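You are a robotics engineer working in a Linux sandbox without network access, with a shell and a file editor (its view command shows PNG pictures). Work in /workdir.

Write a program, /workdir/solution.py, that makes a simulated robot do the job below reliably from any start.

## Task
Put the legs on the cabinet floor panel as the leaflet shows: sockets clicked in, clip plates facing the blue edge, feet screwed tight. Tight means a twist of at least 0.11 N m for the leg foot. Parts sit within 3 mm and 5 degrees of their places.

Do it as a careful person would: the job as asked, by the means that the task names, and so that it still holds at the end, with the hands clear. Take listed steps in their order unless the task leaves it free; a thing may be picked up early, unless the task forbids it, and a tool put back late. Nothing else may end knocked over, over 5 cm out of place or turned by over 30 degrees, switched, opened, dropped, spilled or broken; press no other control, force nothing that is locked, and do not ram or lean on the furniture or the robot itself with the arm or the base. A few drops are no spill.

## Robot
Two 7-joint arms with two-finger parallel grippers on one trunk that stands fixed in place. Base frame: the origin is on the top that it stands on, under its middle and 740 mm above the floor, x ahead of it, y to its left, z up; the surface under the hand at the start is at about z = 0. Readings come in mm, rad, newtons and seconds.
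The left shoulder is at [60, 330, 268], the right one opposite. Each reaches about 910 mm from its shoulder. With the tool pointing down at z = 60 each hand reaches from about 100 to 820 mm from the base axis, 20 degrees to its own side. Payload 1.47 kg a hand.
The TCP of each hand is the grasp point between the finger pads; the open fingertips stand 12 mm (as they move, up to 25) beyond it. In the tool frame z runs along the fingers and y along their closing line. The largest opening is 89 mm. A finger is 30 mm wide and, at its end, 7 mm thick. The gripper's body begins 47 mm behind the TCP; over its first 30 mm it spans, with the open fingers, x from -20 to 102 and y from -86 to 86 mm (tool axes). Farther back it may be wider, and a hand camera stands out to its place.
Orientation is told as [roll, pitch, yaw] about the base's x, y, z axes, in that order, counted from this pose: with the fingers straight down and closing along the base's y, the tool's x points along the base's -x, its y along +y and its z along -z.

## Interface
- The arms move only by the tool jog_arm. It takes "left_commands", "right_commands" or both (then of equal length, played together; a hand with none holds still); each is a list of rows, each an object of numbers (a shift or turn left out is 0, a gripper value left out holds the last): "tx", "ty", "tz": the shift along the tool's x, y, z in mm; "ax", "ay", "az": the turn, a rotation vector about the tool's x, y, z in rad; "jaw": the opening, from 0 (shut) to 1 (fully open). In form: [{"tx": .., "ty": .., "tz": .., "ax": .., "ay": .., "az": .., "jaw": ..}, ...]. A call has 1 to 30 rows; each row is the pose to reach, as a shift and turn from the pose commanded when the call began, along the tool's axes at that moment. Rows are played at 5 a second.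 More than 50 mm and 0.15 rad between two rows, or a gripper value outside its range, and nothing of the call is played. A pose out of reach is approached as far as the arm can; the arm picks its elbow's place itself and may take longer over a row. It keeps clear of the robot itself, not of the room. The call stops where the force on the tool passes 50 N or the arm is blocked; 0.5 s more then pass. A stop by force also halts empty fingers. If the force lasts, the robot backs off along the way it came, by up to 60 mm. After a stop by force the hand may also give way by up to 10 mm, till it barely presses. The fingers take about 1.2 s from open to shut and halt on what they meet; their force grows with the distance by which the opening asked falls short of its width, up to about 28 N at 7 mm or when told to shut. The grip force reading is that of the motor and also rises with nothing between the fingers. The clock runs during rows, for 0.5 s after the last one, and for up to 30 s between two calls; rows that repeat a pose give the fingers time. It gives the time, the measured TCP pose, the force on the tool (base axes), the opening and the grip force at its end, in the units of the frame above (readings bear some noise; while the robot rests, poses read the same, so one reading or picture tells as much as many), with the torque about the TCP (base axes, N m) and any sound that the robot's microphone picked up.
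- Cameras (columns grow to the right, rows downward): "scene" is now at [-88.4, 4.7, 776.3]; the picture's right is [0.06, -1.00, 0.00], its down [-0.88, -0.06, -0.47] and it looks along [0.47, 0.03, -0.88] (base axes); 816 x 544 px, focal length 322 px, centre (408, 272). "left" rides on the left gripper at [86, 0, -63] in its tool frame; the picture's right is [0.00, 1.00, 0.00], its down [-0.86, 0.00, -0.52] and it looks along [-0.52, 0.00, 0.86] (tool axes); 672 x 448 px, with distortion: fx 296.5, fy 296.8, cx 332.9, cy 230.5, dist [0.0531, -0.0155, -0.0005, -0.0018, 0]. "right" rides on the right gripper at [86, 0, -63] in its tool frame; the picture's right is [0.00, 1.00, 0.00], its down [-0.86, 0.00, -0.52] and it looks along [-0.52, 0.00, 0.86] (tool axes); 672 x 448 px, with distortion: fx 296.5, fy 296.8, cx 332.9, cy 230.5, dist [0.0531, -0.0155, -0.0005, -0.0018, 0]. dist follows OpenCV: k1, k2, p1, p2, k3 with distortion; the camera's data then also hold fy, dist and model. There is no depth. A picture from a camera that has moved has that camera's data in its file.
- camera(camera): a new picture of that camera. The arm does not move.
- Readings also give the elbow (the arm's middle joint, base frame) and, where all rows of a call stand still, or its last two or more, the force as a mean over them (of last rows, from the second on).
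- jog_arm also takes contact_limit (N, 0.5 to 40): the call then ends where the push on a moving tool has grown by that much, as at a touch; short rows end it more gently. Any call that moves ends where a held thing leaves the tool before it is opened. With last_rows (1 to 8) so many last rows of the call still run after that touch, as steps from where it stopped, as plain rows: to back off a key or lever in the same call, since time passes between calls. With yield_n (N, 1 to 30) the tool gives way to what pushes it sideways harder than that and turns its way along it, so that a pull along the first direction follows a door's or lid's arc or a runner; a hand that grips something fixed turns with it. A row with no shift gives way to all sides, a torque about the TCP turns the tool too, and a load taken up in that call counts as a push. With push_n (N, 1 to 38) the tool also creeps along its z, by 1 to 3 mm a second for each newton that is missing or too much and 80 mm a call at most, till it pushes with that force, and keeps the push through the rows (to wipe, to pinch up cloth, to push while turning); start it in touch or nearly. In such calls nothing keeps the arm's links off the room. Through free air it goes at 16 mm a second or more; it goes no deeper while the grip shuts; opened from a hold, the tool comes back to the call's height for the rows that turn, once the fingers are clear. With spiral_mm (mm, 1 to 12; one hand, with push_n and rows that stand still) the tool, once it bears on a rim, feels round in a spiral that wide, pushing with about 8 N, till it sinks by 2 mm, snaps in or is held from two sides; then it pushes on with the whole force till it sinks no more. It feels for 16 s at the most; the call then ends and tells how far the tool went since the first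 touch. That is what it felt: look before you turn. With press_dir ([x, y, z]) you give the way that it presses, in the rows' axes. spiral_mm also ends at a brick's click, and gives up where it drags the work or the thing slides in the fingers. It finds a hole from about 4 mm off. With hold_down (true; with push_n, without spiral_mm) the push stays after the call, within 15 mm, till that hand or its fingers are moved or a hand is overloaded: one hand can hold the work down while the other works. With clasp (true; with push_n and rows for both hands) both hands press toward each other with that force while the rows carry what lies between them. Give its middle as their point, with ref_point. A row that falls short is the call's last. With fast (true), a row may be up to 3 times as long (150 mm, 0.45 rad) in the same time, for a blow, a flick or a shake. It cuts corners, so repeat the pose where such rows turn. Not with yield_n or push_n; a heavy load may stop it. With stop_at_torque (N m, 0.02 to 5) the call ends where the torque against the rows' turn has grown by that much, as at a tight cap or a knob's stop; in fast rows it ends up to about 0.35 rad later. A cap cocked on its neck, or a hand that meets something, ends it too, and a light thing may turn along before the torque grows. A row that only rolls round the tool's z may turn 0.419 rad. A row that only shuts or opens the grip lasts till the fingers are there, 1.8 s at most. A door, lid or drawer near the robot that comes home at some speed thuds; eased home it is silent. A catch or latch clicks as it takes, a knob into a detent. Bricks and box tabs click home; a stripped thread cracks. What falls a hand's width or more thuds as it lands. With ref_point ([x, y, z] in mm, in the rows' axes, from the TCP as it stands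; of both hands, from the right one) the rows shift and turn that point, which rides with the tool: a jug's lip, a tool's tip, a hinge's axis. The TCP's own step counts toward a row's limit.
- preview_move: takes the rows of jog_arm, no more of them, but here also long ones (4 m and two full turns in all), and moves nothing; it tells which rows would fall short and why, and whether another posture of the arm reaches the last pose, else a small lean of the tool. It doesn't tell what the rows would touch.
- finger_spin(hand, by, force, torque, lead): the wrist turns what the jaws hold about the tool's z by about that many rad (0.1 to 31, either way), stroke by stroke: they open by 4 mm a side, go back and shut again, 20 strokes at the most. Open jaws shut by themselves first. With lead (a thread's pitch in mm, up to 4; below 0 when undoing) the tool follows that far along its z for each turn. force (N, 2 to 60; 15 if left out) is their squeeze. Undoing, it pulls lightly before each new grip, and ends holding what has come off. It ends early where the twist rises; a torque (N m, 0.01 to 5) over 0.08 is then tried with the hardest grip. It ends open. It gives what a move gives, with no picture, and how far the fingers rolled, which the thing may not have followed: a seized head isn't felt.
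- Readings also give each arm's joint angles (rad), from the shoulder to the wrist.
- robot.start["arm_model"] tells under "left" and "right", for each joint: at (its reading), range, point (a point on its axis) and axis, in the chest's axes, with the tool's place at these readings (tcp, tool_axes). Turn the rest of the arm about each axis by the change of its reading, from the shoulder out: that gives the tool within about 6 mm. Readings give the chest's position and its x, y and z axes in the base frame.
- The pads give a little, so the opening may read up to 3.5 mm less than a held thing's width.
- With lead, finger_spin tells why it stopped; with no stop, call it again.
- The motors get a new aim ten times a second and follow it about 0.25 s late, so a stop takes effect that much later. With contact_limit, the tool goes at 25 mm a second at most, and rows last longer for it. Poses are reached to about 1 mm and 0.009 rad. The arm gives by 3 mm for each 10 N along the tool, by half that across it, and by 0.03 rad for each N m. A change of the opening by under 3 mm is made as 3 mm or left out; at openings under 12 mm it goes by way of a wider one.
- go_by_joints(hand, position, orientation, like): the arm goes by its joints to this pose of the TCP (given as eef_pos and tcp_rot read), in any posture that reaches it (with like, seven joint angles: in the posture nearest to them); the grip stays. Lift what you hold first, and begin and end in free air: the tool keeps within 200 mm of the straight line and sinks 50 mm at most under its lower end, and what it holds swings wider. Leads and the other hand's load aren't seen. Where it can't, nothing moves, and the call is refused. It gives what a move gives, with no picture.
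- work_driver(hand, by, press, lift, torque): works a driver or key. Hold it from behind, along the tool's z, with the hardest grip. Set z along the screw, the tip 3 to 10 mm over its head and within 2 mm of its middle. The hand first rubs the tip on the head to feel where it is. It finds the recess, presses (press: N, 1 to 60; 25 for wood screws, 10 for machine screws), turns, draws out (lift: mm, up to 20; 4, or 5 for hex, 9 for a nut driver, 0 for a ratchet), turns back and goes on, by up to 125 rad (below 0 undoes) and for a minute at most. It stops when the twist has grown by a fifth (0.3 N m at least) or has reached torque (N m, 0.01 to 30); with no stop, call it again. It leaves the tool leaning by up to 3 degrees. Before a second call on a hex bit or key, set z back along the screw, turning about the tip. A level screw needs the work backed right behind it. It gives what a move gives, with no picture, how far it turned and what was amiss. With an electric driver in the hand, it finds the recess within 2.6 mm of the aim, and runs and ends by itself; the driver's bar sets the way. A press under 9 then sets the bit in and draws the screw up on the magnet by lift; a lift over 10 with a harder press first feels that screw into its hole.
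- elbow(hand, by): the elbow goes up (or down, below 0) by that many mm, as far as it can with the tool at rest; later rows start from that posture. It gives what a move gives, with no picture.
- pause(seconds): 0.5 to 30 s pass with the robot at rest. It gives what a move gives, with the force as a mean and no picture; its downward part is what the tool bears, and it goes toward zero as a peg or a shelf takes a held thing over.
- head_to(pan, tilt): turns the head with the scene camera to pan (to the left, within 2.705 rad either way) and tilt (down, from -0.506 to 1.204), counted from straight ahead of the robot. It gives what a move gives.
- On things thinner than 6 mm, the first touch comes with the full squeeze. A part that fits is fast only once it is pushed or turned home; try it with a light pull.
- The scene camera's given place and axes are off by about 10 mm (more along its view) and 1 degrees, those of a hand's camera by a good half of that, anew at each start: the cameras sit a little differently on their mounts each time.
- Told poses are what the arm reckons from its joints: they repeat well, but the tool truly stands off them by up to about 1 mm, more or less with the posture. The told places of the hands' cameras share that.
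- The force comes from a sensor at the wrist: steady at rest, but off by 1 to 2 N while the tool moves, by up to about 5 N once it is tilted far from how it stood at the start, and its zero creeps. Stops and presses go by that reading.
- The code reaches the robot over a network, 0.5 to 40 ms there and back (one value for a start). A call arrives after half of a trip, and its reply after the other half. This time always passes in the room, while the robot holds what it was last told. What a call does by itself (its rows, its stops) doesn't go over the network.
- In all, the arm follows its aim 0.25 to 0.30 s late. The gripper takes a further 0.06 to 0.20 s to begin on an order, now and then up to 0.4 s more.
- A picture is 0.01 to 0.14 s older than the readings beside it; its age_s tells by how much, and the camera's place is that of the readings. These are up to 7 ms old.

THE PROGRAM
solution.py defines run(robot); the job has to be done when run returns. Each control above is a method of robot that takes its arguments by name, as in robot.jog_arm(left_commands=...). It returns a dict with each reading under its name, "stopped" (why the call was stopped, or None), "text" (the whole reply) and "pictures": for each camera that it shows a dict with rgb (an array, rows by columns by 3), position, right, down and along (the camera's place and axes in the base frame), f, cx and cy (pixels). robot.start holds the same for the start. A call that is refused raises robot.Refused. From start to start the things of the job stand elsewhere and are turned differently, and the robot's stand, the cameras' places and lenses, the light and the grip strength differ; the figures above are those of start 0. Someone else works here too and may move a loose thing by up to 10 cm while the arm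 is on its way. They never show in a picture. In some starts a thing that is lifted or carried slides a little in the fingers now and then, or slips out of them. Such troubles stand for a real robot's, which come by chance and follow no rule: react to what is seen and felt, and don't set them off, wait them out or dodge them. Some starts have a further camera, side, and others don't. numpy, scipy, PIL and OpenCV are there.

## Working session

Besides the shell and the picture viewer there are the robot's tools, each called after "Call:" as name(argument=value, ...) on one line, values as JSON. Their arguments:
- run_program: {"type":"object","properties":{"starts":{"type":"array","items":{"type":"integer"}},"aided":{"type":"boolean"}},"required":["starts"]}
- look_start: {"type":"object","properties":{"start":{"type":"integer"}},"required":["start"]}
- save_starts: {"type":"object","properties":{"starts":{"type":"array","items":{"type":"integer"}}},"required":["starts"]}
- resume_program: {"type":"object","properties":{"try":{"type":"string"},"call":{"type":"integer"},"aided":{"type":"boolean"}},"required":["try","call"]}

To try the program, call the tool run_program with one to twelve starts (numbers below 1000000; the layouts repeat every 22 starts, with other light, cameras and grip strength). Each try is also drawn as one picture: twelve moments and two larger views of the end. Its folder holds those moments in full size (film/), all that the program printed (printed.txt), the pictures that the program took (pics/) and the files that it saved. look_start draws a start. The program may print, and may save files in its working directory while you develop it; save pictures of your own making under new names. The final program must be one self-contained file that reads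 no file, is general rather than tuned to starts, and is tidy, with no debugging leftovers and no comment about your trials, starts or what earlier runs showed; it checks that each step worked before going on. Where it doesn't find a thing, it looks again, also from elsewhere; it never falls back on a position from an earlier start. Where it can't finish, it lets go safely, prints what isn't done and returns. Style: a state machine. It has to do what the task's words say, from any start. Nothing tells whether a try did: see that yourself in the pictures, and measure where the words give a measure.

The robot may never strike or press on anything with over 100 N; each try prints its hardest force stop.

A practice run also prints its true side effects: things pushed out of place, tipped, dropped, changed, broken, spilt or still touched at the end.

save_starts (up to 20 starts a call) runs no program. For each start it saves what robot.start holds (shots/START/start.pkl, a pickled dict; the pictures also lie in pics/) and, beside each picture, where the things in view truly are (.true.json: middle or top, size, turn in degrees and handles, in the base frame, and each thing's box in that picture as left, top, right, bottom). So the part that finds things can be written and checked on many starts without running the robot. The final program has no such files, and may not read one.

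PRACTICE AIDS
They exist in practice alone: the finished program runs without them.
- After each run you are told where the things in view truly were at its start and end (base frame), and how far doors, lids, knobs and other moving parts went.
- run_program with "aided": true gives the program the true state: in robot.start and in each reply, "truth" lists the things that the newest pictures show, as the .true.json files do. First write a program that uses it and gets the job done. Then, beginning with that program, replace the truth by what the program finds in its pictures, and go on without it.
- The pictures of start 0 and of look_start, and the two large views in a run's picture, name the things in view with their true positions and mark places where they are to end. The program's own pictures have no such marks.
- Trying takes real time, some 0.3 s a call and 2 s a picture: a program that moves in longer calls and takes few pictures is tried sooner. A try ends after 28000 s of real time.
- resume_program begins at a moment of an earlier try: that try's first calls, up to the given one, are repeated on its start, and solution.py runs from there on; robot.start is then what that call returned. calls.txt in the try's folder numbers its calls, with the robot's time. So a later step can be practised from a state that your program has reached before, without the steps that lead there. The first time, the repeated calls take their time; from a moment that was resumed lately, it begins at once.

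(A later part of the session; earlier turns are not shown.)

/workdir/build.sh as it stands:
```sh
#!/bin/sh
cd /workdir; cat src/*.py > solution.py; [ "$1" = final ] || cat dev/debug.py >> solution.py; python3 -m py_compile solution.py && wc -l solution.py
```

Call:
run_program(starts=[282,275,269,280,278,277,264,265,267,274,281,283])

```text
start 282: the program ran to its end; ended at 1697 s after 975 calls; force stops 0; side effects: none; picture: runs/043_start282/film.png
truly, at the start (base frame, mm): cabinet leg middle [305.0, 485.0, 52.0], turned 33.0 degrees; toe kick clip middle [229.0, 412.0, 10.0], turned 2.0 degrees; cabinet leg middle [166.0, -310.0, 52.0], turned 117.0 degrees; toe kick clip middle [471.0, -240.0, 10.0], turned 35.0 degrees; cabinet leg middle [320.0, 382.0, 52.0], turned 165.0 degrees; cabinet leg middle [29.0, -112.0, 52.0], turned 73.0 degrees; leg socket middle [44.0, 224.0, 18.0], turned -169.0 degrees; leg socket middle [225.0, -145.0, 18.0], turned 78.0 degrees; leg foot middle [319.0, -382.0, 19.0], turned 176.0 degrees; leg socket middle [-15.0, 447.0, 18.0], turned 24.0 degrees; leg foot middle [441.0, 383.0, 19.0], turned 94.0 degrees; leg socket middle [130.0, -177.0, 18.0], turned 52.0 degrees; leg foot middle [-23.0, -228.0, 19.0], turned -156.0 degrees; leaflet middle [507.0, 80.0, 133.0], turned -90.0 degrees
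truly, at the end (base frame, mm): cabinet leg middle [345.0, 260.0, 78.0], turned -112.0 degrees; toe kick clip middle [169.0, -20.0, 53.0], turned -91.0 degrees; cabinet leg middle [175.0, 260.0, 78.0], turned 50.0 degrees; toe kick clip middle [168.0, 260.0, 53.0], turned -91.0 degrees; cabinet leg middle [175.0, -20.0, 78.0], turned 166.0 degrees; cabinet leg middle [345.0, -20.0, 78.0], turned 36.0 degrees; leg socket middle [345.0, 260.0, 26.0], turned -110.0 degrees; leg foot middle [345.0, 260.0, 125.0], turned -148.0 degrees; leg socket middle [175.0, -20.0, 26.0], turned 78.0 degrees; leg foot middle [175.0, -20.0, 125.0], turned -111.0 degrees; leg socket middle [345.0, -20.0, 26.0], turned 128.0 degrees; leg foot middle [345.0, -20.0, 125.0], turned -101.0 degrees; leg socket middle [175.0, 260.0, 26.0], turned -38.0 degrees; leg foot middle [175.0, 260.0, 125.0], turned 127.0 degrees
truly, parts that move: jack handle turns from 0 (shut) to 40 (open) degrees: -0 at the start, -0 to -0 on the way, -0 at the end
All parts are fitted.

start 275: the program ran to its end; ended at 1599 s after 855 calls; force stops 0; side effects: none; picture: runs/043_start275/film.png
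truly, at the start (base frame, mm): cabinet leg middle [383.0, 615.0, 52.0], turned 101.0 degrees; toe kick clip middle [165.0, 398.0, 10.0], turned 128.0 degrees; cabinet leg middle [324.0, -237.0, 52.0], turned -45.0 degrees; toe kick clip middle [55.0, -132.0, 10.0], turned 94.0 degrees; cabinet leg middle [182.0, 552.0, 52.0], turned 80.0 degrees; cabinet leg middle [53.0, -204.0, 52.0], turned -85.0 degrees; leg socket middle [292.0, 568.0, 18.0], turned -23.0 degrees; leg foot middle [53.0, 228.0, 19.0], turned -119.0 degrees; leg socket middle [231.0, -320.0, 18.0], turned -106.0 degrees; leg foot middle [144.0, -68.0, 19.0], turned -55.0 degrees; leg socket middle [540.0, 462.0, 18.0], turned -110.0 degrees; leg foot middle [72.0, 432.0, 19.0], turned 33.0 degrees; leg socket middle [240.0, -168.0, 18.0], turned -82.0 degrees; leg foot middle [411.0, -185.0, 19.0], turned -70.0 degrees; leaflet middle [525.0, 131.0, 133.0], turned -93.0 degrees
truly, at the end (base frame, mm): cabinet leg middle [345.0, 30.0, 78.0], turned 157.0 degrees; toe kick clip middle [169.0, 310.0, 53.0], turned -93.0 degrees; cabinet leg middle [175.0, 30.0, 78.0], turned 6.0 degrees; toe kick clip middle [169.0, 30.0, 53.0], turned -90.0 degrees; cabinet leg middle [345.0, 310.0, 78.0], turned -115.0 degrees; cabinet leg middle [175.0, 310.0, 78.0], turned -107.0 degrees; leg socket middle [345.0, 310.0, 26.0], turned 157.0 degrees; leg foot middle [175.0, 30.0, 125.0], turned 94.0 degrees; leg socket middle [175.0, 310.0, 26.0], turned -105.0 degrees; leg foot middle [345.0, 310.0, 125.0], turned -87.0 degrees; leg socket middle [345.0, 30.0, 26.0], turned -111.0 degrees; leg foot middle [345.0, 30.0, 125.0], turned -75.0 degrees; leg socket middle [175.0, 30.0, 26.0], turned -82.0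 degrees; leg foot middle [175.0, 310.0, 125.0], turned 48.0 degrees
Setback: the fingers met something on their way to the leg
Setback: the left arm would fall short
Setback: the left arm would fall short
All parts are fitted.

start 269: the program ran to its end; ended at 1512 s after 856 calls; force stops 0; side effects: none; picture: runs/043_start269/film.png
truly, at the start (base frame, mm): cabinet leg middle [195.0, 339.0, 52.0], turned 54.0 degrees; cabinet leg middle [478.0, -230.0, 52.0], turned -157.0 degrees; toe kick clip middle [167.0, -157.0, 10.0], turned 79.0 degrees; cabinet leg middle [367.0, 521.0, 52.0], turned 100.0 degrees; cabinet leg middle [482.0, -305.0, 52.0], turned 124.0 degrees; leg socket middle [90.0, 68.0, 18.0], turned -177.0 degrees; leg foot middle [433.0, 438.0, 19.0], turned 43.0 degrees; leg socket middle [284.0, -183.0, 18.0], turned 139.0 degrees; leg foot middle [266.0, -393.0, 19.0], turned 99.0 degrees; leg socket middle [548.0, 434.0, 18.0], turned 153.0 degrees; leg foot middle [276.0, 418.0, 19.0], turned -46.0 degrees; leg socket middle [383.0, -177.0, 18.0], turned 150.0 degrees; leg foot middle [603.0, -178.0, 19.0], turned 133.0 degrees; leaflet middle [574.0, 128.0, 133.0], turned -87.0 degrees
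truly, at the end (base frame, mm): cabinet leg middle [395.0, -20.0, 78.0], turned 58.0 degrees; toe kick clip middle [217.0, 260.0, 53.0], turned -90.0 degrees; cabinet leg middle [395.0, 260.0, 78.0], turned 151.0 degrees; toe kick clip middle [218.0, -20.0, 53.0], turned -90.0 degrees; cabinet leg middle [225.0, 260.0, 78.0], turned 139.0 degrees; cabinet leg middle [225.0, -20.0, 78.0], turned -180.0 degrees; leg socket middle [225.0, -20.0, 26.0], turned -178.0 degrees; leg foot middle [395.0, 260.0, 125.0], turned -93.0 degrees; leg socket middle [225.0, 260.0, 26.0], turned 49.0 degrees; leg foot middle [395.0, -20.0, 125.0], turned -128.0 degrees; leg socket middle [395.0, 260.0, 26.0], turned 63.0 degrees; leg foot middle [225.0, 260.0, 125.0], turned -120.0 degrees; leg socket middle [395.0, -20.0, 26.0], turned -120.0 degrees; leg foot middle [225.0, -20.0, 125.0], turned -124.0 degrees
Setback: go_by_joints was refused: it found no way there; nothing moved
All parts are fitted.

start 280: the program ran to its end; ended at 1764 s after 1021 calls; force stops 0; side effects: none; picture: runs/043_start280/film.png
truly, at the start (base frame, mm): cabinet leg middle [364.0, 602.0, 52.0], turned 92.0 degrees; toe kick clip middle [107.0, 199.0, 10.0], turned 8.0 degrees; cabinet leg middle [386.0, -118.0, 52.0], turned 149.0 degrees; toe kick clip middle [244.0, -111.0, 10.0], turned -70.0 degrees; cabinet leg middle [209.0, -406.0, 52.0], turned 96.0 degrees; leg foot middle [121.0, 76.0, 19.0], turned 9.0 degrees; leg socket middle [374.0, -409.0, 18.0], turned -33.0 degrees; leg foot middle [99.0, -205.0, 19.0], turned 137.0 degrees; leg foot middle [495.0, 400.0, 19.0], turned -1.0 degrees; leg socket middle [469.0, -222.0, 18.0], turned -23.0 degrees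; leg foot middle [312.0, -258.0, 19.0], turned 116.0 degrees; leaflet middle [579.0, 74.0, 133.0], turned -90.0 degrees
truly, at the end (base frame, mm): cabinet leg middle [395.0, 260.0, 78.0], turned -68.0 degrees; toe kick clip middle [218.0, 260.0, 53.0], turned -90.0 degrees; cabinet leg middle [225.0, 260.0, 78.0], turned 128.0 degrees; toe kick clip middle [218.0, -20.0, 53.0], turned -90.0 degrees; cabinet leg middle [225.0, -20.0, 78.0], turned 55.0 degrees; cabinet leg middle [395.0, -20.0, 78.0], turned -113.0 degrees; leg socket middle [395.0, 260.0, 26.0], turned -66.0 degrees; leg foot middle [225.0, -20.0, 125.0], turned 141.0 degrees; leg socket middle [225.0, -20.0, 26.0], turned 57.0 degrees; leg foot middle [395.0, -20.0, 125.0], turned 136.0 degrees; leg socket middle [225.0, 260.0, 26.0], turned -50.0 degrees; leg foot middle [225.0, 260.0, 125.0], turned -64.0 degrees; leg socket middle [395.0, -20.0, 26.0], turned 68.0 degrees; leg foot middle [395.0, 260.0, 125.0], turned 69.0 degrees
Setback: go_by_joints was refused: it found no way there; nothing moved
All parts are fitted.

start 278: the program ran to its end; ended at 1478 s after 800 calls; force stops 0; side effects: none; picture: runs/043_start278/film.png
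truly, at the start (base frame, mm): cabinet leg middle [39.0, 488.0, 52.0], turned 120.0 degrees; toe kick clip middle [71.0, 216.0, 10.0], turned -94.0 degrees; cabinet leg middle [69.0, -180.0, 52.0], turned 35.0 degrees; toe kick clip middle [124.0, -71.0, 10.0], turned -103.0 degrees; cabinet leg middle [476.0, 481.0, 52.0], turned -159.0 degrees; cabinet leg middle [295.0, -411.0, 52.0], turned 110.0 degrees; leg socket middle [241.0, 437.0, 18.0], turned 71.0 degrees; leg foot middle [178.0, 561.0, 19.0], turned -137.0 degrees; leg socket middle [269.0, -140.0, 18.0], turned -60.0 degrees; leg foot middle [386.0, -299.0, 19.0], turned -16.0 degrees; leg socket middle [307.0, 543.0, 18.0], turned -2.0 degrees; leg foot middle [410.0, 377.0, 19.0], turned 150.0 degrees; leg socket middle [435.0, -165.0, 18.0], turned -37.0 degrees; leg foot middle [186.0, -325.0, 19.0], turned 126.0 degrees; leaflet middle [562.0, 131.0, 133.0], turned -90.0 degrees
truly, at the end (base frame, mm): cabinet leg middle [395.0, 260.0, 78.0], turned -93.0 degrees; toe kick clip middle [219.0, 260.0, 53.0], turned -89.0 degrees; cabinet leg middle [395.0, -20.0, 78.0], turned 27.0 degrees; toe kick clip middle [219.0, -20.0, 53.0], turned -90.0 degrees; cabinet leg middle [225.0, 260.0, 78.0], turned -110.0 degrees; cabinet leg middle [225.0, -20.0, 78.0], turned -129.0 degrees; leg socket middle [225.0, 260.0, 26.0], turned 72.0 degrees; leg foot middle [395.0, 260.0, 125.0], turned 41.0 degrees; leg socket middle [395.0, -20.0, 26.0], turned 29.0 degrees; leg foot middle [225.0, -20.0, 125.0], turned 88.0 degrees; leg socket middle [395.0, 260.0, 26.0], turned 179.0 degrees; leg foot middle [225.0, 260.0, 125.0], turned 86.0 degrees; leg socket middle [225.0, -20.0, 26.0], turned -37.0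 degrees; leg foot middle [395.0, -20.0, 125.0], turned 4.0 degrees
All parts are fitted.

start 277: the program ran to its end; ended at 1782 s after 943 calls; force stops 0; side effects: none; picture: runs/043_start277/film.png
truly, at the start (base frame, mm): cabinet leg middle [154.0, 169.0, 52.0], turned 47.0 degrees; toe kick clip middle [72.0, 194.0, 10.0], turned 161.0 degrees; cabinet leg middle [739.0, -106.0, 52.0], turned 106.0 degrees; toe kick clip middle [541.0, -460.0, 10.0], turned -64.0 degrees; cabinet leg middle [209.0, 125.0, 52.0], turned -176.0 degrees; cabinet leg middle [696.0, -298.0, 52.0], turned -148.0 degrees; leg socket middle [129.0, 24.0, 18.0], turned -1.0 degrees; leg foot middle [-40.0, -94.0, 19.0], turned 46.0 degrees; leg socket middle [483.0, -321.0, 18.0], turned 149.0 degrees; leg foot middle [450.0, -415.0, 19.0], turned -131.0 degrees; leg socket middle [47.0, 81.0, 18.0], turned -47.0 degrees; leg foot middle [95.0, -194.0, 19.0], turned 150.0 degrees; leg socket middle [635.0, -238.0, 18.0], turned 56.0 degrees; leg foot middle [574.0, -565.0, 19.0], turned -65.0 degrees; leaflet middle [524.0, 56.0, 133.0], turned -42.0 degrees
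truly, at the end (base frame, mm): cabinet leg middle [308.0, 39.0, 78.0], turned 9.0 degrees; toe kick clip middle [381.0, -285.0, 53.0], turned -45.0 degrees; cabinet leg middle [506.0, -159.0, 78.0], turned -47.0 degrees; toe kick clip middle [183.0, -86.0, 53.0], turned -45.0 degrees; cabinet leg middle [187.0, -81.0, 78.0], turned 86.0 degrees; cabinet leg middle [385.0, -279.0, 78.0], turned -79.0 degrees; leg socket middle [506.0, -159.0, 26.0], turned -45.0 degrees; leg foot middle [385.0, -279.0, 125.0], turned -106.0 degrees; leg socket middle [385.0, -279.0, 26.0], turned -77.0 degrees; leg foot middle [308.0, 39.0, 125.0], turned 166.0 degrees; leg socket middle [187.0, -81.0, 26.0], turned -92.0 degrees; leg foot middle [506.0, -159.0, 125.0], turned 179.0 degrees; leg socket middle [308.0, 39.0, 26.0], turned 11.0 degrees; leg foot middle [187.0, -81.0, 125.0], turned -52.0 degrees
All parts are fitted.

start 264: the program ran to its end; ended at 1551 s after 874 calls; force stops 0; side effects: none; picture: runs/043_start264/film.png
truly, at the start (base frame, mm): cabinet leg middle [295.0, 476.0, 52.0], turned -79.0 degrees; toe kick clip middle [551.0, 410.0, 10.0], turned 154.0 degrees; cabinet leg middle [443.0, -160.0, 52.0], turned -157.0 degrees; toe kick clip middle [394.0, -287.0, 10.0], turned 160.0 degrees; cabinet leg middle [418.0, 347.0, 52.0], turned 95.0 degrees; cabinet leg middle [64.0, -204.0, 52.0], turned 142.0 degrees; leg socket middle [432.0, 455.0, 18.0], turned 167.0 degrees; leg foot middle [162.0, 393.0, 19.0], turned 163.0 degrees; leg socket middle [198.0, -167.0, 18.0], turned -1.0 degrees; leg foot middle [236.0, -417.0, 19.0], turned -14.0 degrees; leg socket middle [185.0, 304.0, 18.0], turned 169.0 degrees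; leg foot middle [451.0, 577.0, 19.0], turned -92.0 degrees; leg socket middle [549.0, -232.0, 18.0], turned 60.0 degrees; leg foot middle [502.0, -388.0, 19.0], turned -55.0 degrees; leaflet middle [601.0, 108.0, 133.0], turned -90.0 degrees
truly, at the end (base frame, mm): cabinet leg middle [275.0, -70.0, 78.0], turned -94.0 degrees; toe kick clip middle [268.0, 210.0, 53.0], turned -90.0 degrees; cabinet leg middle [445.0, 210.0, 78.0], turned 137.0 degrees; toe kick clip middle [269.0, -69.0, 53.0], turned -91.0 degrees; cabinet leg middle [275.0, 210.0, 78.0], turned 76.0 degrees; cabinet leg middle [445.0, -70.0, 78.0], turned 149.0 degrees; leg socket middle [275.0, 210.0, 26.0], turned 77.0 degrees; leg foot middle [445.0, 210.0, 125.0], turned -65.0 degrees; leg socket middle [275.0, -70.0, 26.0], turned -3.0 degrees; leg foot middle [445.0, -70.0, 125.0], turned 163.0 degrees; leg socket middle [445.0, 210.0, 26.0], turned 49.0 degrees; leg foot middle [275.0, 210.0, 125.0], turned -170.0 degrees; leg socket middle [445.0, -70.0, 26.0], turned 151.0 degrees; leg foot middle [275.0, -70.0, 125.0], turned -2.0 degrees
Setback: the leg slipped out of the fingers
All parts are fitted.

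start 265: the program ran to its end; ended at 1465 s after 769 calls; force stops 0; side effects: none; picture: runs/043_start265/film.png
truly, at the start (base frame, mm): cabinet leg middle [664.0, 284.0, 52.0], turned 77.0 degrees; toe kick clip middle [346.0, 225.0, 10.0], turned -126.0 degrees; cabinet leg middle [596.0, -390.0, 52.0], turned -171.0 degrees; toe kick clip middle [208.0, -335.0, 10.0], turned 29.0 degrees; cabinet leg middle [434.0, 341.0, 52.0], turned 38.0 degrees; cabinet leg middle [194.0, -201.0, 52.0], turned 124.0 degrees; leg socket middle [416.0, 451.0, 18.0], turned 175.0 degrees; leg foot middle [295.0, 417.0, 19.0], turned 61.0 degrees; leg socket middle [379.0, -520.0, 18.0], turned -82.0 degrees; leg socket middle [173.0, 161.0, 18.0], turned 132.0 degrees; leg foot middle [560.0, 229.0, 19.0], turned 61.0 degrees; leg socket middle [307.0, -344.0, 18.0], turned 94.0 degrees; leg foot middle [470.0, -405.0, 19.0], turned 23.0 degrees; leaflet middle [621.0, -69.0, 133.0], turned -94.0 degrees
truly, at the end (base frame, mm): cabinet leg middle [275.0, 110.0, 78.0], turned 40.0 degrees; toe kick clip middle [268.0, -170.0, 53.0], turned -89.0 degrees; cabinet leg middle [275.0, -170.0, 78.0], turned -88.0 degrees; toe kick clip middle [268.0, 110.0, 53.0], turned -90.0 degrees; cabinet leg middle [445.0, 110.0, 78.0], turned -97.0 degrees; cabinet leg middle [445.0, -170.0, 78.0], turned 96.0 degrees; leg socket middle [445.0, 110.0, 26.0], turned 85.0 degrees; leg foot middle [445.0, 110.0, 125.0], turned -77.0 degrees; leg socket middle [445.0, -170.0, 26.0], turned 98.0 degrees; leg foot middle [445.0, -170.0, 125.0], turned -25.0 degrees; leg socket middle [275.0, 110.0, 26.0], turned 42.0 degrees; leg foot middle [275.0,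 110.0, 125.0], turned 14.0 degrees; leg socket middle [275.0, -170.0, 26.0], turned 94.0 degrees; leg foot middle [275.0, -170.0, 125.0], turned 81.0 degrees
truly, parts that move: jack handle turns from 0 (shut) to 40 (open) degrees: -0 at the start, -0 to -0 on the way, -0 at the end
All parts are fitted.

start 267: the program ran to its end; ended at 1671 s after 969 calls; force stops 0; side effects: none; picture: runs/043_start267/film.png
truly, at the start (base frame, mm): cabinet leg middle [447.0, 366.0, 52.0], turned -28.0 degrees; toe kick clip middle [370.0, 448.0, 10.0], turned 100.0 degrees; cabinet leg middle [318.0, -149.0, 53.0], turned 166.0 degrees; toe kick clip middle [378.0, -358.0, 10.0], turned -177.0 degrees; cabinet leg middle [517.0, 434.0, 52.0], turned 148.0 degrees; cabinet leg middle [352.0, -212.0, 52.0], turned 122.0 degrees; leg socket middle [331.0, 348.0, 18.0], turned 80.0 degrees; leg foot middle [195.0, 148.0, 19.0], turned -117.0 degrees; leg socket middle [258.0, -321.0, 18.0], turned 55.0 degrees; leg foot middle [186.0, -115.0, 19.0], turned 81.0 degrees; leg socket middle [492.0, 570.0, 18.0], turned 15.0 degrees; leg foot middle [194.0, 339.0, 19.0], turned 80.0 degrees; leg socket middle [527.0, -189.0, 18.0], turned -175.0 degrees; leg foot middle [169.0, -391.0, 19.0], turned 169.0 degrees; leaflet middle [610.0, 97.0, 133.0], turned -87.0 degrees
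truly, at the end (base frame, mm): cabinet leg middle [445.0, -70.0, 78.0], turned 78.0 degrees; toe kick clip middle [269.0, 210.0, 53.0], turned -90.0 degrees; cabinet leg middle [275.0, -70.0, 78.0], turned -86.0 degrees; toe kick clip middle [269.0, -70.0, 53.0], turned -90.0 degrees; cabinet leg middle [275.0, 210.0, 78.0], turned 104.0 degrees; cabinet leg middle [445.0, 210.0, 78.0], turned 54.0 degrees; leg socket middle [445.0, -70.0, 26.0], turned 170.0 degrees; leg foot middle [445.0, -70.0, 125.0], turned 1.0 degrees; leg socket middle [445.0, 210.0, 26.0], turned 55.0 degrees; leg foot middle [275.0, -70.0, 125.0], turned 139.0 degrees; leg socket middle [275.0, 210.0, 26.0], turned -74.0 degrees; leg foot middle [445.0, 210.0, 125.0], turned -56.0 degrees; leg socket middle [275.0, -70.0, 26.0], turned -84.0 degrees; leg foot middle [275.0, 210.0, 125.0], turned -149.0 degrees
Setback: the leg did not go in
All parts are fitted.

start 274: the program ran to its end; ended at 1502 s after 867 calls; force stops 0; side effects: none; picture: runs/043_start274/film.png
truly, at the start (base frame, mm): cabinet leg middle [479.0, 289.0, 52.0], turned 28.0 degrees; toe kick clip middle [447.0, 419.0, 10.0], turned -119.0 degrees; cabinet leg middle [553.0, -209.0, 52.0], turned -60.0 degrees; toe kick clip middle [200.0, -284.0, 10.0], turned 20.0 degrees; cabinet leg middle [556.0, 350.0, 52.0], turned 142.0 degrees; cabinet leg middle [284.0, -168.0, 52.0], turned -94.0 degrees; leg socket middle [429.0, 551.0, 18.0], turned 109.0 degrees; leg foot middle [636.0, 502.0, 19.0], turned -99.0 degrees; leg socket middle [551.0, -296.0, 18.0], turned -34.0 degrees; leg foot middle [311.0, -293.0, 19.0], turned 96.0 degrees; leg socket middle [115.0, 458.0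, 18.0], turned 53.0 degrees; leg foot middle [285.0, 359.0, 19.0], turned -45.0 degrees; leg socket middle [456.0, -430.0, 18.0], turned -97.0 degrees; leg foot middle [305.0, -410.0, 19.0], turned 20.0 degrees; leaflet middle [629.0, 70.0, 133.0], turned -90.0 degrees
truly, at the end (base frame, mm): cabinet leg middle [445.0, 210.0, 78.0], turned -52.0 degrees; toe kick clip middle [268.0, 210.0, 53.0], turned -89.0 degrees; cabinet leg middle [445.0, -70.0, 78.0], turned 54.0 degrees; toe kick clip middle [269.0, -70.0, 53.0], turned -91.0 degrees; cabinet leg middle [275.0, 210.0, 78.0], turned 108.0 degrees; cabinet leg middle [275.0, -70.0, 78.0], turned -8.0 degrees; leg socket middle [275.0, 210.0, 26.0], turned 19.0 degrees; leg foot middle [445.0, 210.0, 125.0], turned 111.0 degrees; leg socket middle [445.0, -70.0, 26.0], turned 56.0 degrees; leg foot middle [445.0, -70.0, 125.0], turned -161.0 degrees; leg socket middle [445.0, 210.0, 26.0], turned 128.0 degrees; leg foot middle [275.0, 210.0, 125.0], turned -106.0 degrees; leg socket middle [275.0, -70.0, 26.0], turned -7.0 degrees; leg foot middle [275.0, -70.0, 125.0], turned 93.0 degrees
All parts are fitted.

start 281: the program ran to its end; ended at 1717 s after 971 calls; force stops 0; side effects: none; picture: runs/043_start281/film.png
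truly, at the start (base frame, mm): cabinet leg middle [439.0, 289.0, 52.0], turned 67.0 degrees; toe kick clip middle [272.0, 523.0, 10.0], turned -156.0 degrees; cabinet leg middle [384.0, -302.0, 52.0], turned 61.0 degrees; toe kick clip middle [197.0, -207.0, 10.0], turned 45.0 degrees; cabinet leg middle [346.0, 395.0, 52.0], turned 60.0 degrees; cabinet leg middle [331.0, -237.0, 52.0], turned -81.0 degrees; leg socket middle [169.0, 207.0, 18.0], turned 41.0 degrees; leg foot middle [239.0, 394.0, 19.0], turned 111.0 degrees; leg socket middle [413.0, -392.0, 18.0], turned -50.0 degrees; leg foot middle [551.0, -315.0, 19.0], turned -169.0 degrees; leg socket middle [434.0, 391.0, 18.0], turned 169.0 degrees; leg foot middle [577.0, 563.0, 19.0], turned 150.0 degrees; leg socket middle [542.0, -220.0, 18.0], turned -62.0 degrees; leg foot middle [183.0, -382.0, 19.0], turned -38.0 degrees; leaflet middle [600.0, 54.0, 133.0], turned -90.0 degrees
truly, at the end (base frame, mm): cabinet leg middle [275.0, -70.0, 78.0], turned 116.0 degrees; toe kick clip middle [269.0, 210.0, 53.0], turned -90.0 degrees; cabinet leg middle [445.0, -70.0, 78.0], turned 130.0 degrees; toe kick clip middle [269.0, -70.0, 53.0], turned 90.0 degrees; cabinet leg middle [275.0, 210.0, 78.0], turned -13.0 degrees; cabinet leg middle [445.0, 210.0, 78.0], turned -118.0 degrees; leg socket middle [445.0, 210.0, 26.0], turned 64.0 degrees; leg foot middle [445.0, 210.0, 125.0], turned -83.0 degrees; leg socket middle [445.0, -70.0, 26.0], turned 42.0 degrees; leg foot middle [275.0, -70.0, 125.0], turned -111.0 degrees; leg socket middle [275.0, 210.0, 26.0], turned 79.0 degrees; leg foot middle [275.0, 210.0, 125.0], turned 73.0 degrees; leg socket middle [275.0, -70.0, 26.0], turned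 28.0 degrees; leg foot middle [445.0, -70.0, 125.0], turned 140.0 degrees
Setback: the socket slipped out of the fingers
Setback: the clip slipped out of the fingers
Setback: the clip slipped out of the fingers
All parts are fitted.

start 283: the program ran to its end; ended at 1565 s after 879 calls; force stops 0; side effects: none; picture: runs/043_start283/film.png
truly, at the start (base frame, mm): cabinet leg middle [347.0, 328.0, 52.0], turned -114.0 degrees; toe kick clip middle [64.0, 223.0, 10.0], turned -76.0 degrees; cabinet leg middle [263.0, -151.0, 52.0], turned 163.0 degrees; toe kick clip middle [181.0, -301.0, 10.0], turned 0.0 degrees; cabinet leg middle [571.0, 420.0, 52.0], turned 147.0 degrees; cabinet leg middle [453.0, -342.0, 52.0], turned -79.0 degrees; leg socket middle [154.0, 51.0, 18.0], turned 11.0 degrees; leg foot middle [239.0, 535.0, 19.0], turned 81.0 degrees; leg socket middle [279.0, -297.0, 18.0], turned -34.0 degrees; leg foot middle [663.0, -222.0, 19.0], turned 160.0 degrees; leg socket middle [403.0, 455.0, 18.0], turned -5.0 degrees; leg foot middle [267.0, 447.0, 19.0], turned 6.0 degrees; leg socket middle [84.0, -201.0, 18.0], turned -64.0 degrees; leg foot middle [407.0, -205.0, 19.0], turned 44.0 degrees; leaflet middle [627.0, 62.0, 133.0], turned -91.0 degrees
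truly, at the end (base frame, mm): cabinet leg middle [275.0, 210.0, 78.0], turned 174.0 degrees; toe kick clip middle [268.0, 210.0, 53.0], turned -89.0 degrees; cabinet leg middle [275.0, -70.0, 78.0], turned 144.0 degrees; toe kick clip middle [268.0, -70.0, 53.0], turned -90.0 degrees; cabinet leg middle [445.0, 210.0, 78.0], turned -4.0 degrees; cabinet leg middle [445.0, -70.0, 78.0], turned 14.0 degrees; leg socket middle [445.0, -70.0, 26.0], turned 106.0 degrees; leg foot middle [445.0, 210.0, 125.0], turned -84.0 degrees; leg socket middle [275.0, -70.0, 26.0], turned 56.0 degrees; leg foot middle [445.0, -70.0, 125.0], turned -21.0 degrees; leg socket middle [275.0, 210.0, 26.0], turned -94.0 degrees; leg foot middle [275.0, 210.0, 125.0], turned -70.0 degrees; leg socket middle [445.0, 210.0, 26.0], turned 87.0 degrees; leg foot middle [275.0, -70.0, 125.0], turned 146.0 degrees
All parts are fitted.
```

```bash
cd /workdir && for t in 043_start275 043_start267; do echo "#### $t"; grep -n -B9 -A3 "PRINT Setback" runs/$t/debug.txt | cut -c1-210; done
```

```text
#### 043_start275
227-  loose [('l', 182.0, 552.0, 1.0), ('f', 72.0, 432.0, 1.0), ('l', 383.0, 615.0, 0.8), ('c', 159.0, 394.0, 0.8), ('f', 143.0, -67.0, 0.8), ('f', 411.0, -184.0, 1.0), ('l', 52.0, -204.0, 1.0), ('c', 46.0, -13
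228-== pick cpu49 left leg [51.8, -203.6, 0.0] hole 0 lean 30 room 17 op 52
229-   172 t285 l jog1  [342.2 31.9 134.8] [0.1 0.1 -149.8] F[0.1 0.4 0.3] T[-0.06 0.01 -0.01] op51.7  
230-   173 t288 l go_  [60.4 -142.0 158.0] [0.0 -29.9 -98.3] F[0.1 0.2 0.6] T[-0.00 -0.02 -0.02] op51.7  
231-   174 look
232-   175 t290 l jog2 cont8 [58.3 -162.0 125.6] [0.0 -29.9 -98.5] F[0.2 0.5 0.8] T[-0.03 0.02 -0.03] op51.7  
233-   176 look
234-   177 t291 l jog1  [58.3 -160.5 123.9] [0.0 -29.9 -97.9] F[0.1 0.4 0.7] T[-0.03 0.00 -0.02] op51.7  
235-   178 t295 l jog16 cont6 [55.0 -188.0 78.7] [0.0 -29.9 -97.9] F[0.0 -0.2 0.0] T[0.03 0.00 0.00] op51.7 stopped in row 16 (left hand): the arm was blocked (arm near the robot's body); the commanded pose is 
236:PRINT Setback: the fingers met something on their way to the leg
237-== recover cpu49
238-  joints left [1.29, 0.264, 0.367, 2.456, 0.532, -0.096, 2.508]
239-   179 t296 l jog1  [54.9 -188.0 78.6] [0.0 -29.9 -97.9] F[0.0 -0.0 -0.1] T[0.00 0.00 0.00] op63.5  
--
533-== check cpu94
534-   381 look
535-  panel [0.34, 0.11, -0.01] -0.0
536-  fitted clip 0 s0.75 off [-0.3, -0.1, -0.7] [-0.0, 0.0, -2.7]
537-== trim cpu95
538-   382 t678 l jog1  [185.4 312.8 179.3] [-0.6 -30.2 -168.6] F[0.2 -0.2 -0.2] T[0.02 0.05 -0.03] op14.4  
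539-   383 t679 l jog1  [185.4 312.6 203.7] [-0.6 -30.1 -168.5] F[-0.1 -0.1 -0.4] T[0.01 0.03 -0.03] op14.4  
540-   384 t681 l go_  [136.9 202.8 167.7] [0.0 -40.3 87.0] F[-0.2 0.1 -0.1] T[-0.09 0.05 0.02] op14.4  
541-   385 t682 l jog1 cont8 [137.5 204.0 144.7] [-0.2 -39.8 87.5] F[-0.4 0.3 0.1] T[-0.13 0.02 -0.01] op14.4  
542:PRINT Setback: the left arm would fall short
543-== recover cpu97
544-  joints left [1.248, -0.421, 0.079, 2.735, -0.166, 1.494, -0.237]
545-   386 t684 l jog1  [137.5 204.0 144.7] [-0.2 -39.8 87.5] F[-0.2 0.3 -0.2] T[-0.10 0.05 0.02] op26.2  
546-   387 t685 l jog6  [137.7 203.4 234.1] [-0.2 -39.7 87.5] F[-0.2 0.1 -0.6] T[-0.04 0.05 0.02] op26.2  
547-   388 t687 l jog1  [138.2 203.6 234.1] [-0.2 -39.8 87.5] F[-0.3 0.3 -0.5] T[-0.07 0.03 0.01] op88.9  
548-== check cpu97
549-   389 look
550-  panel [-0.4, -0.45, -0.04] -0.02
551-  fitted clip 0 s0.58 off [-1.4, 0.1, -0.5] [0.0, -0.1, -3.1]
552-== trim cpu98
553-   390 t691 l jog1  [138.2 203.6 233.9] [-0.2 -39.8 87.5] F[-0.4 0.3 -0.6] T[-0.06 0.02 -0.01] op14.8  
554-   391 t696 l go_  [136.6 195.8 135.7] [-0.2 44.8 -93.3] F[0.0 0.1 -0.3] T[-0.05 0.06 0.03] op14.8  
555:PRINT Setback: the left arm would fall short
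556-== recover cpu99
557-  joints left [0.967, -0.291, 0.386, 2.676, -0.122, 1.487, 2.868]
558-   392 t697 l jog1  [136.6 195.8 135.7] [-0.2 44.8 -93.3] F[-0.1 0.1 -0.3] T[-0.06 0.05 0.03] op27.0  
#### 043_start267
344-   252 t416 l jog1  [278.3 -64.2 117.9] [0.9 -3.0 -130.4] F[0.3 -0.1 -0.3] T[0.02 0.05 0.00] op38.4  
345-   253 t418 l jog24 cont8 [279.2 -64.5 114.0] [0.9 -3.0 -130.4] F[0.1 0.3 0.9] T[0.01 -0.02 0.01] op38.4 stopped in row 8 (left hand): the force on the tool changed by as much as was asked; the commanded po
346-   254 t419 l jog3  [279.4 -64.7 113.9] [0.7 -3.0 -130.3] F[-1.1 2.3 6.7] T[0.18 0.11 0.05] op38.4  
347-   255 t420 l jog2  [278.4 -64.2 116.6] [0.9 -3.0 -130.4] F[-0.2 0.0 0.1] T[0.00 -0.03 0.00] op38.4  
348-   256 t421 l jog1  [279.6 -65.3 117.6] [1.0 -3.1 -127.5] F[-0.2 0.0 0.1] T[-0.01 -0.04 0.00] op38.4  
349-   257 t422 l jog2  [278.5 -65.2 117.3] [1.0 -3.1 -127.5] F[-0.1 0.0 0.1] T[-0.01 -0.03 0.00] op38.4  
350-   258 t424 l jog24 cont8 [278.6 -65.5 115.0] [1.0 -3.0 -127.5] F[0.5 0.4 1.1] T[0.01 -0.03 0.00] op38.4 stopped in row 8 (left hand): the force on the tool changed by as much as was asked; the commanded po
351-   259 t425 l jog3  [278.7 -65.2 114.7] [1.2 -3.0 -127.5] F[1.2 0.7 5.3] T[0.02 -0.05 0.00] op38.4  
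352-   260 t426 l jog2  [277.8 -65.1 116.2] [0.9 -3.0 -127.6] F[-0.1 0.0 -0.1] T[0.01 0.00 0.00] op38.4  
353:PRINT Setback: the leg did not go in
354-== recover cpu57
355-  joints left [1.019, 0.077, 0.033, 2.307, 0.061, 0.721, 1.922]
356-   261 t428 l jog6  [278.1 -64.5 206.9] [0.9 -3.1 -127.5] F[0.0 0.1 -0.1] T[-0.02 0.01 0.00] op38.4  
```

View /workdir/runs/043_start281/film.png

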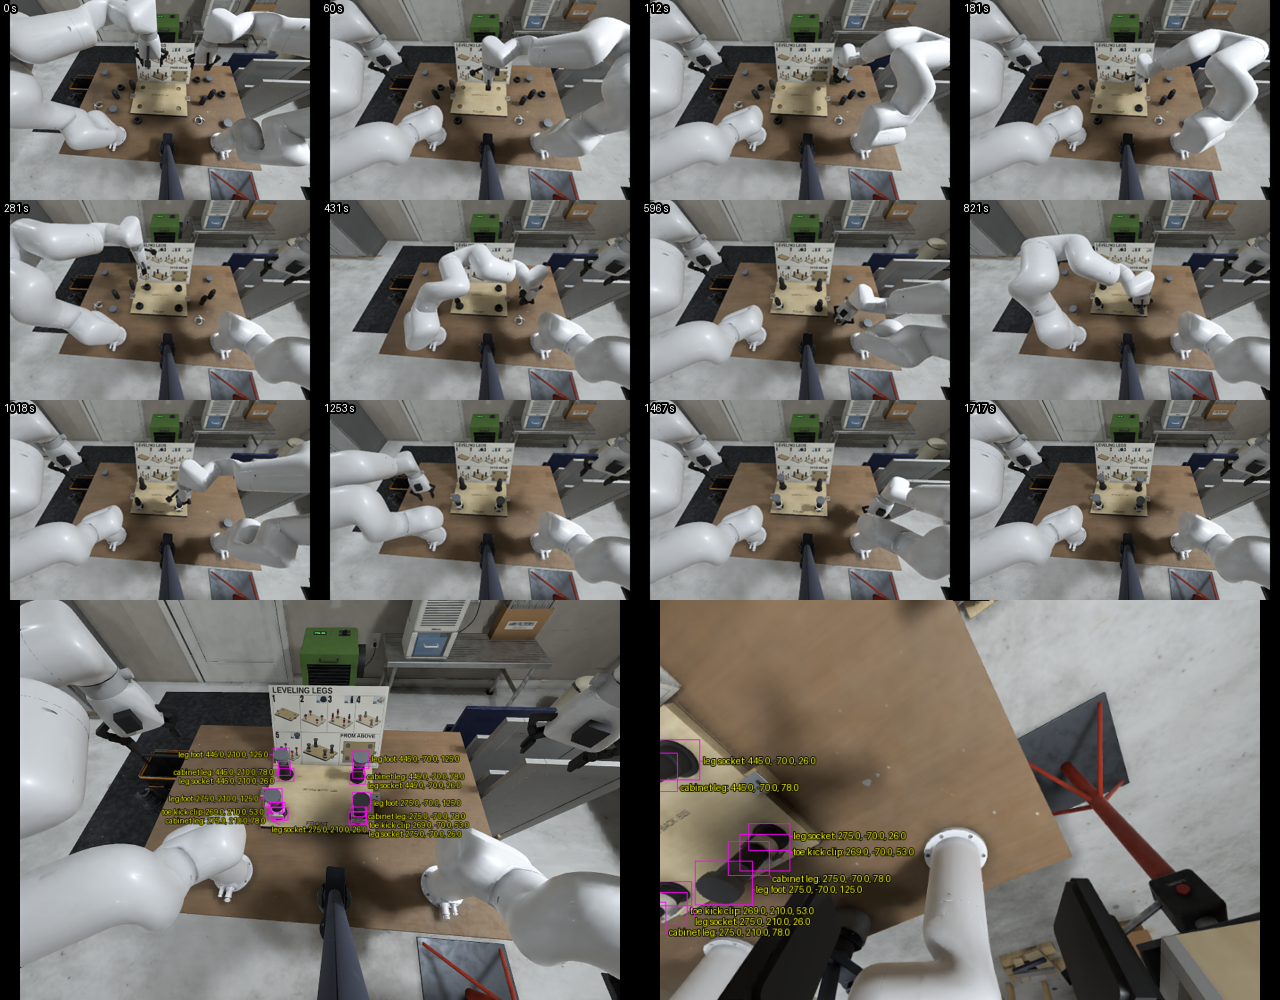

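```bash
cd /workdir && ./build.sh final && for d in runs/043_*; do echo $d $(stat -c %y $d/solution.py | cut -c12-19) $(stat -c %y $d/debug.txt | cut -c12-19) $(stat -c %y $d/film.png | cut -c12-19); done; sed -n 556,590p runs/043_start275/debug.txt | cut -c1-150; grep -n "fitted clip\|^== review\|^== trim\|^== regrip" runs/043_start275/debug.txt | cut -c1-120
```

```text
2276 solution.py
runs/043_start264 08:30:35 09:06:55 00:00:00
runs/043_start265 08:31:19 09:05:10 00:00:00
runs/043_start267 08:30:37 09:09:48 00:00:00
runs/043_start269 08:31:16 09:06:56 00:00:00
runs/043_start274 08:30:38 09:05:50 00:00:00
runs/043_start275 08:31:16 09:09:33 00:00:00
runs/043_start277 08:30:56 09:12:14 00:00:00
runs/043_start278 08:31:18 09:04:22 00:00:00
runs/043_start280 08:30:57 09:12:11 00:00:00
runs/043_start281 08:30:54 09:10:26 00:00:00
runs/043_start282 08:30:37 09:10:28 00:00:00
runs/043_start283 08:30:57 09:07:48 00:00:00
== recover cpu99
  joints left [0.967, -0.291, 0.386, 2.676, -0.122, 1.487, 2.868]
   392 t697 l jog1  [136.6 195.8 135.7] [-0.2 44.8 -93.3] F[-0.1 0.1 -0.3] T[-0.06 0.05 0.03] op27.0  
   393 t698 l jog6  [136.6 195.6 225.5] [-0.2 44.7 -93.3] F[-0.3 0.2 -0.3] T[-0.08 0.03 0.01] op27.0  
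   394 t700 l jog1  [136.7 195.5 225.6] [-0.2 44.8 -93.3] F[-0.5 0.2 -0.3] T[-0.08 0.01 -0.01] op88.9  
== check cpu100
   395 look
  panel [-0.46, -0.31, -0.04] -0.0
  fitted clip 0 s0.62 off [-1.6, 0.1, -0.4] [-0.0, -0.3, -2.6]
== choose cpu101
  loose [('f', 72.0, 432.0, 1.0), ('f', 143.0, -67.0, 0.8), ('f', 411.0, -184.0, 1.0), ('f', 53.0, 228.0, 0.9)]
== pick cpu106 left foot [410.9, -184.0, 0.0] hole 0 lean 30 room 17 op 67
   396 t708 l jog1  [136.7 195.5 225.5] [-0.2 44.8 -93.3] F[-0.4 0.0 -0.5] T[-0.04 0.02 0.00] op66.9  
   397 t713 l go_  [371.8 -230.7 127.0] [0.1 -29.8 49.8] F[-0.5 0.1 -0.5] T[-0.04 0.02 -0.03] op66.9  
   398 look
   399 t717 l jog3 cont8 [392.1 -207.2 70.3] [-0.3 -30.2 50.1] F[-0.2 0.1 0.1] T[-0.07 0.09 -0.01] op66.9  
   400 look
   401 t717 l jog1  [391.5 -208.3 70.5] [0.1 -29.8 49.9] F[-0.5 -0.2 -0.1] T[-0.03 0.05 -0.01] op66.9  
   402 t718 l jog2  [392.7 -207.5 70.4] [0.1 -29.8 50.0] F[-0.3 0.2 -0.4] T[-0.06 0.05 -0.02] op66.9  
   403 t719 l jog2  [391.3 -206.7 70.2] [0.1 -29.8 49.9] F[0.0 0.0 -0.4] T[-0.04 0.09 -0.01] op66.9  
   404 t720 l jog2  [392.7 -207.7 70.6] [0.1 -29.8 50.0] F[-0.4 0.0 -0.2] T[-0.04 0.05 -0.02] op66.9  
   405 t723 l jog9 cont6 [403.9 -194.3 39.5] [0.1 -29.8 50.0] F[-0.3 0.0 -0.1] T[0.00 -0.04 -0.01] op66.9  
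   406 t724 l jog1  [404.0 -194.3 40.1] [0.1 -29.8 49.9] F[-0.1 0.2 0.0] T[0.02 0.00 -0.00] op53.6  
   407 t726 l jog5  [379.7 -223.6 130.5] [0.1 -29.8 49.9] F[-0.2 0.0 -0.8] T[0.01 -0.05 -0.02] op53.6  
   408 look
  load foot s0.67 in tool [10.51, 0.16, 40.51] ax[-28.5, 0.1] yaw-126.1 moved [0.2, 0.4, -0.3] [-0.0, 0.0, 0.0]
== aim cpu107
   409 t729 l go_  [185.6 308.3 245.9] [0.4 -29.9 169.8] F[0.5 -0.1 -0.4] T[0.04 -0.01 0.02] op53.6  
   410 look
  load foot s0.69 in tool [9.99, -0.12, 40.41] ax[-28.5, 0.1] yaw-126.1 moved [0.5, 0.1, 0.4] [0.0, -0.0, -0.0]
  panel [0.51, -0.18, -0.01] 0.01
== insert cpu107
   411 t733 l jog3 cont8 [186.1 308.2 175.2] [0.1 -29.6 169.8] F[0.2 0.1 -0.4] T[0.00 -0.06 0.02] op53.6  
   412 t734 l jog2  [186.0 307.1 174.9] [0.1 -29.6 169.8] F[0.0 -0.1 -0.4] T[0.04 -0.06 -0.00] op53.6  
   413 t735 l jog2  [186.0 307.1 174.9] [0.1 -29.6 169.8] F[0.2 -0.1 -0.3] T[0.03 -0.06 -0.00] op53.6  
439:  fitted clip 1 s0.72 off [-0.5, 0.5, 0.2] [-0.1, -0.1, -3.2]
440:== trim cpu75
456:  fitted clip 1 s0.49 off [-1.3, -0.1, -1.9] [0.0, -0.3, -1.0]
536:  fitted clip 0 s0.75 off [-0.3, -0.1, -0.7] [-0.0, 0.0, -2.7]
537:== trim cpu95
551:  fitted clip 0 s0.58 off [-1.4, 0.1, -0.5] [0.0, -0.1, -3.1]
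552:== trim cpu98
564:  fitted clip 0 s0.62 off [-1.6, 0.1, -0.4] [-0.0, -0.3, -2.6]
1056:== review cpu128
1063:  fitted clip 0 s0.52 off [-1.5, -0.3, -0.4] [0.1, -0.2, -2.6]
1066:== review cpu130
1073:  fitted clip 1 s0.47 off [-1.1, -0.1, -1.7] [0.0, -0.2, -0.1]
```

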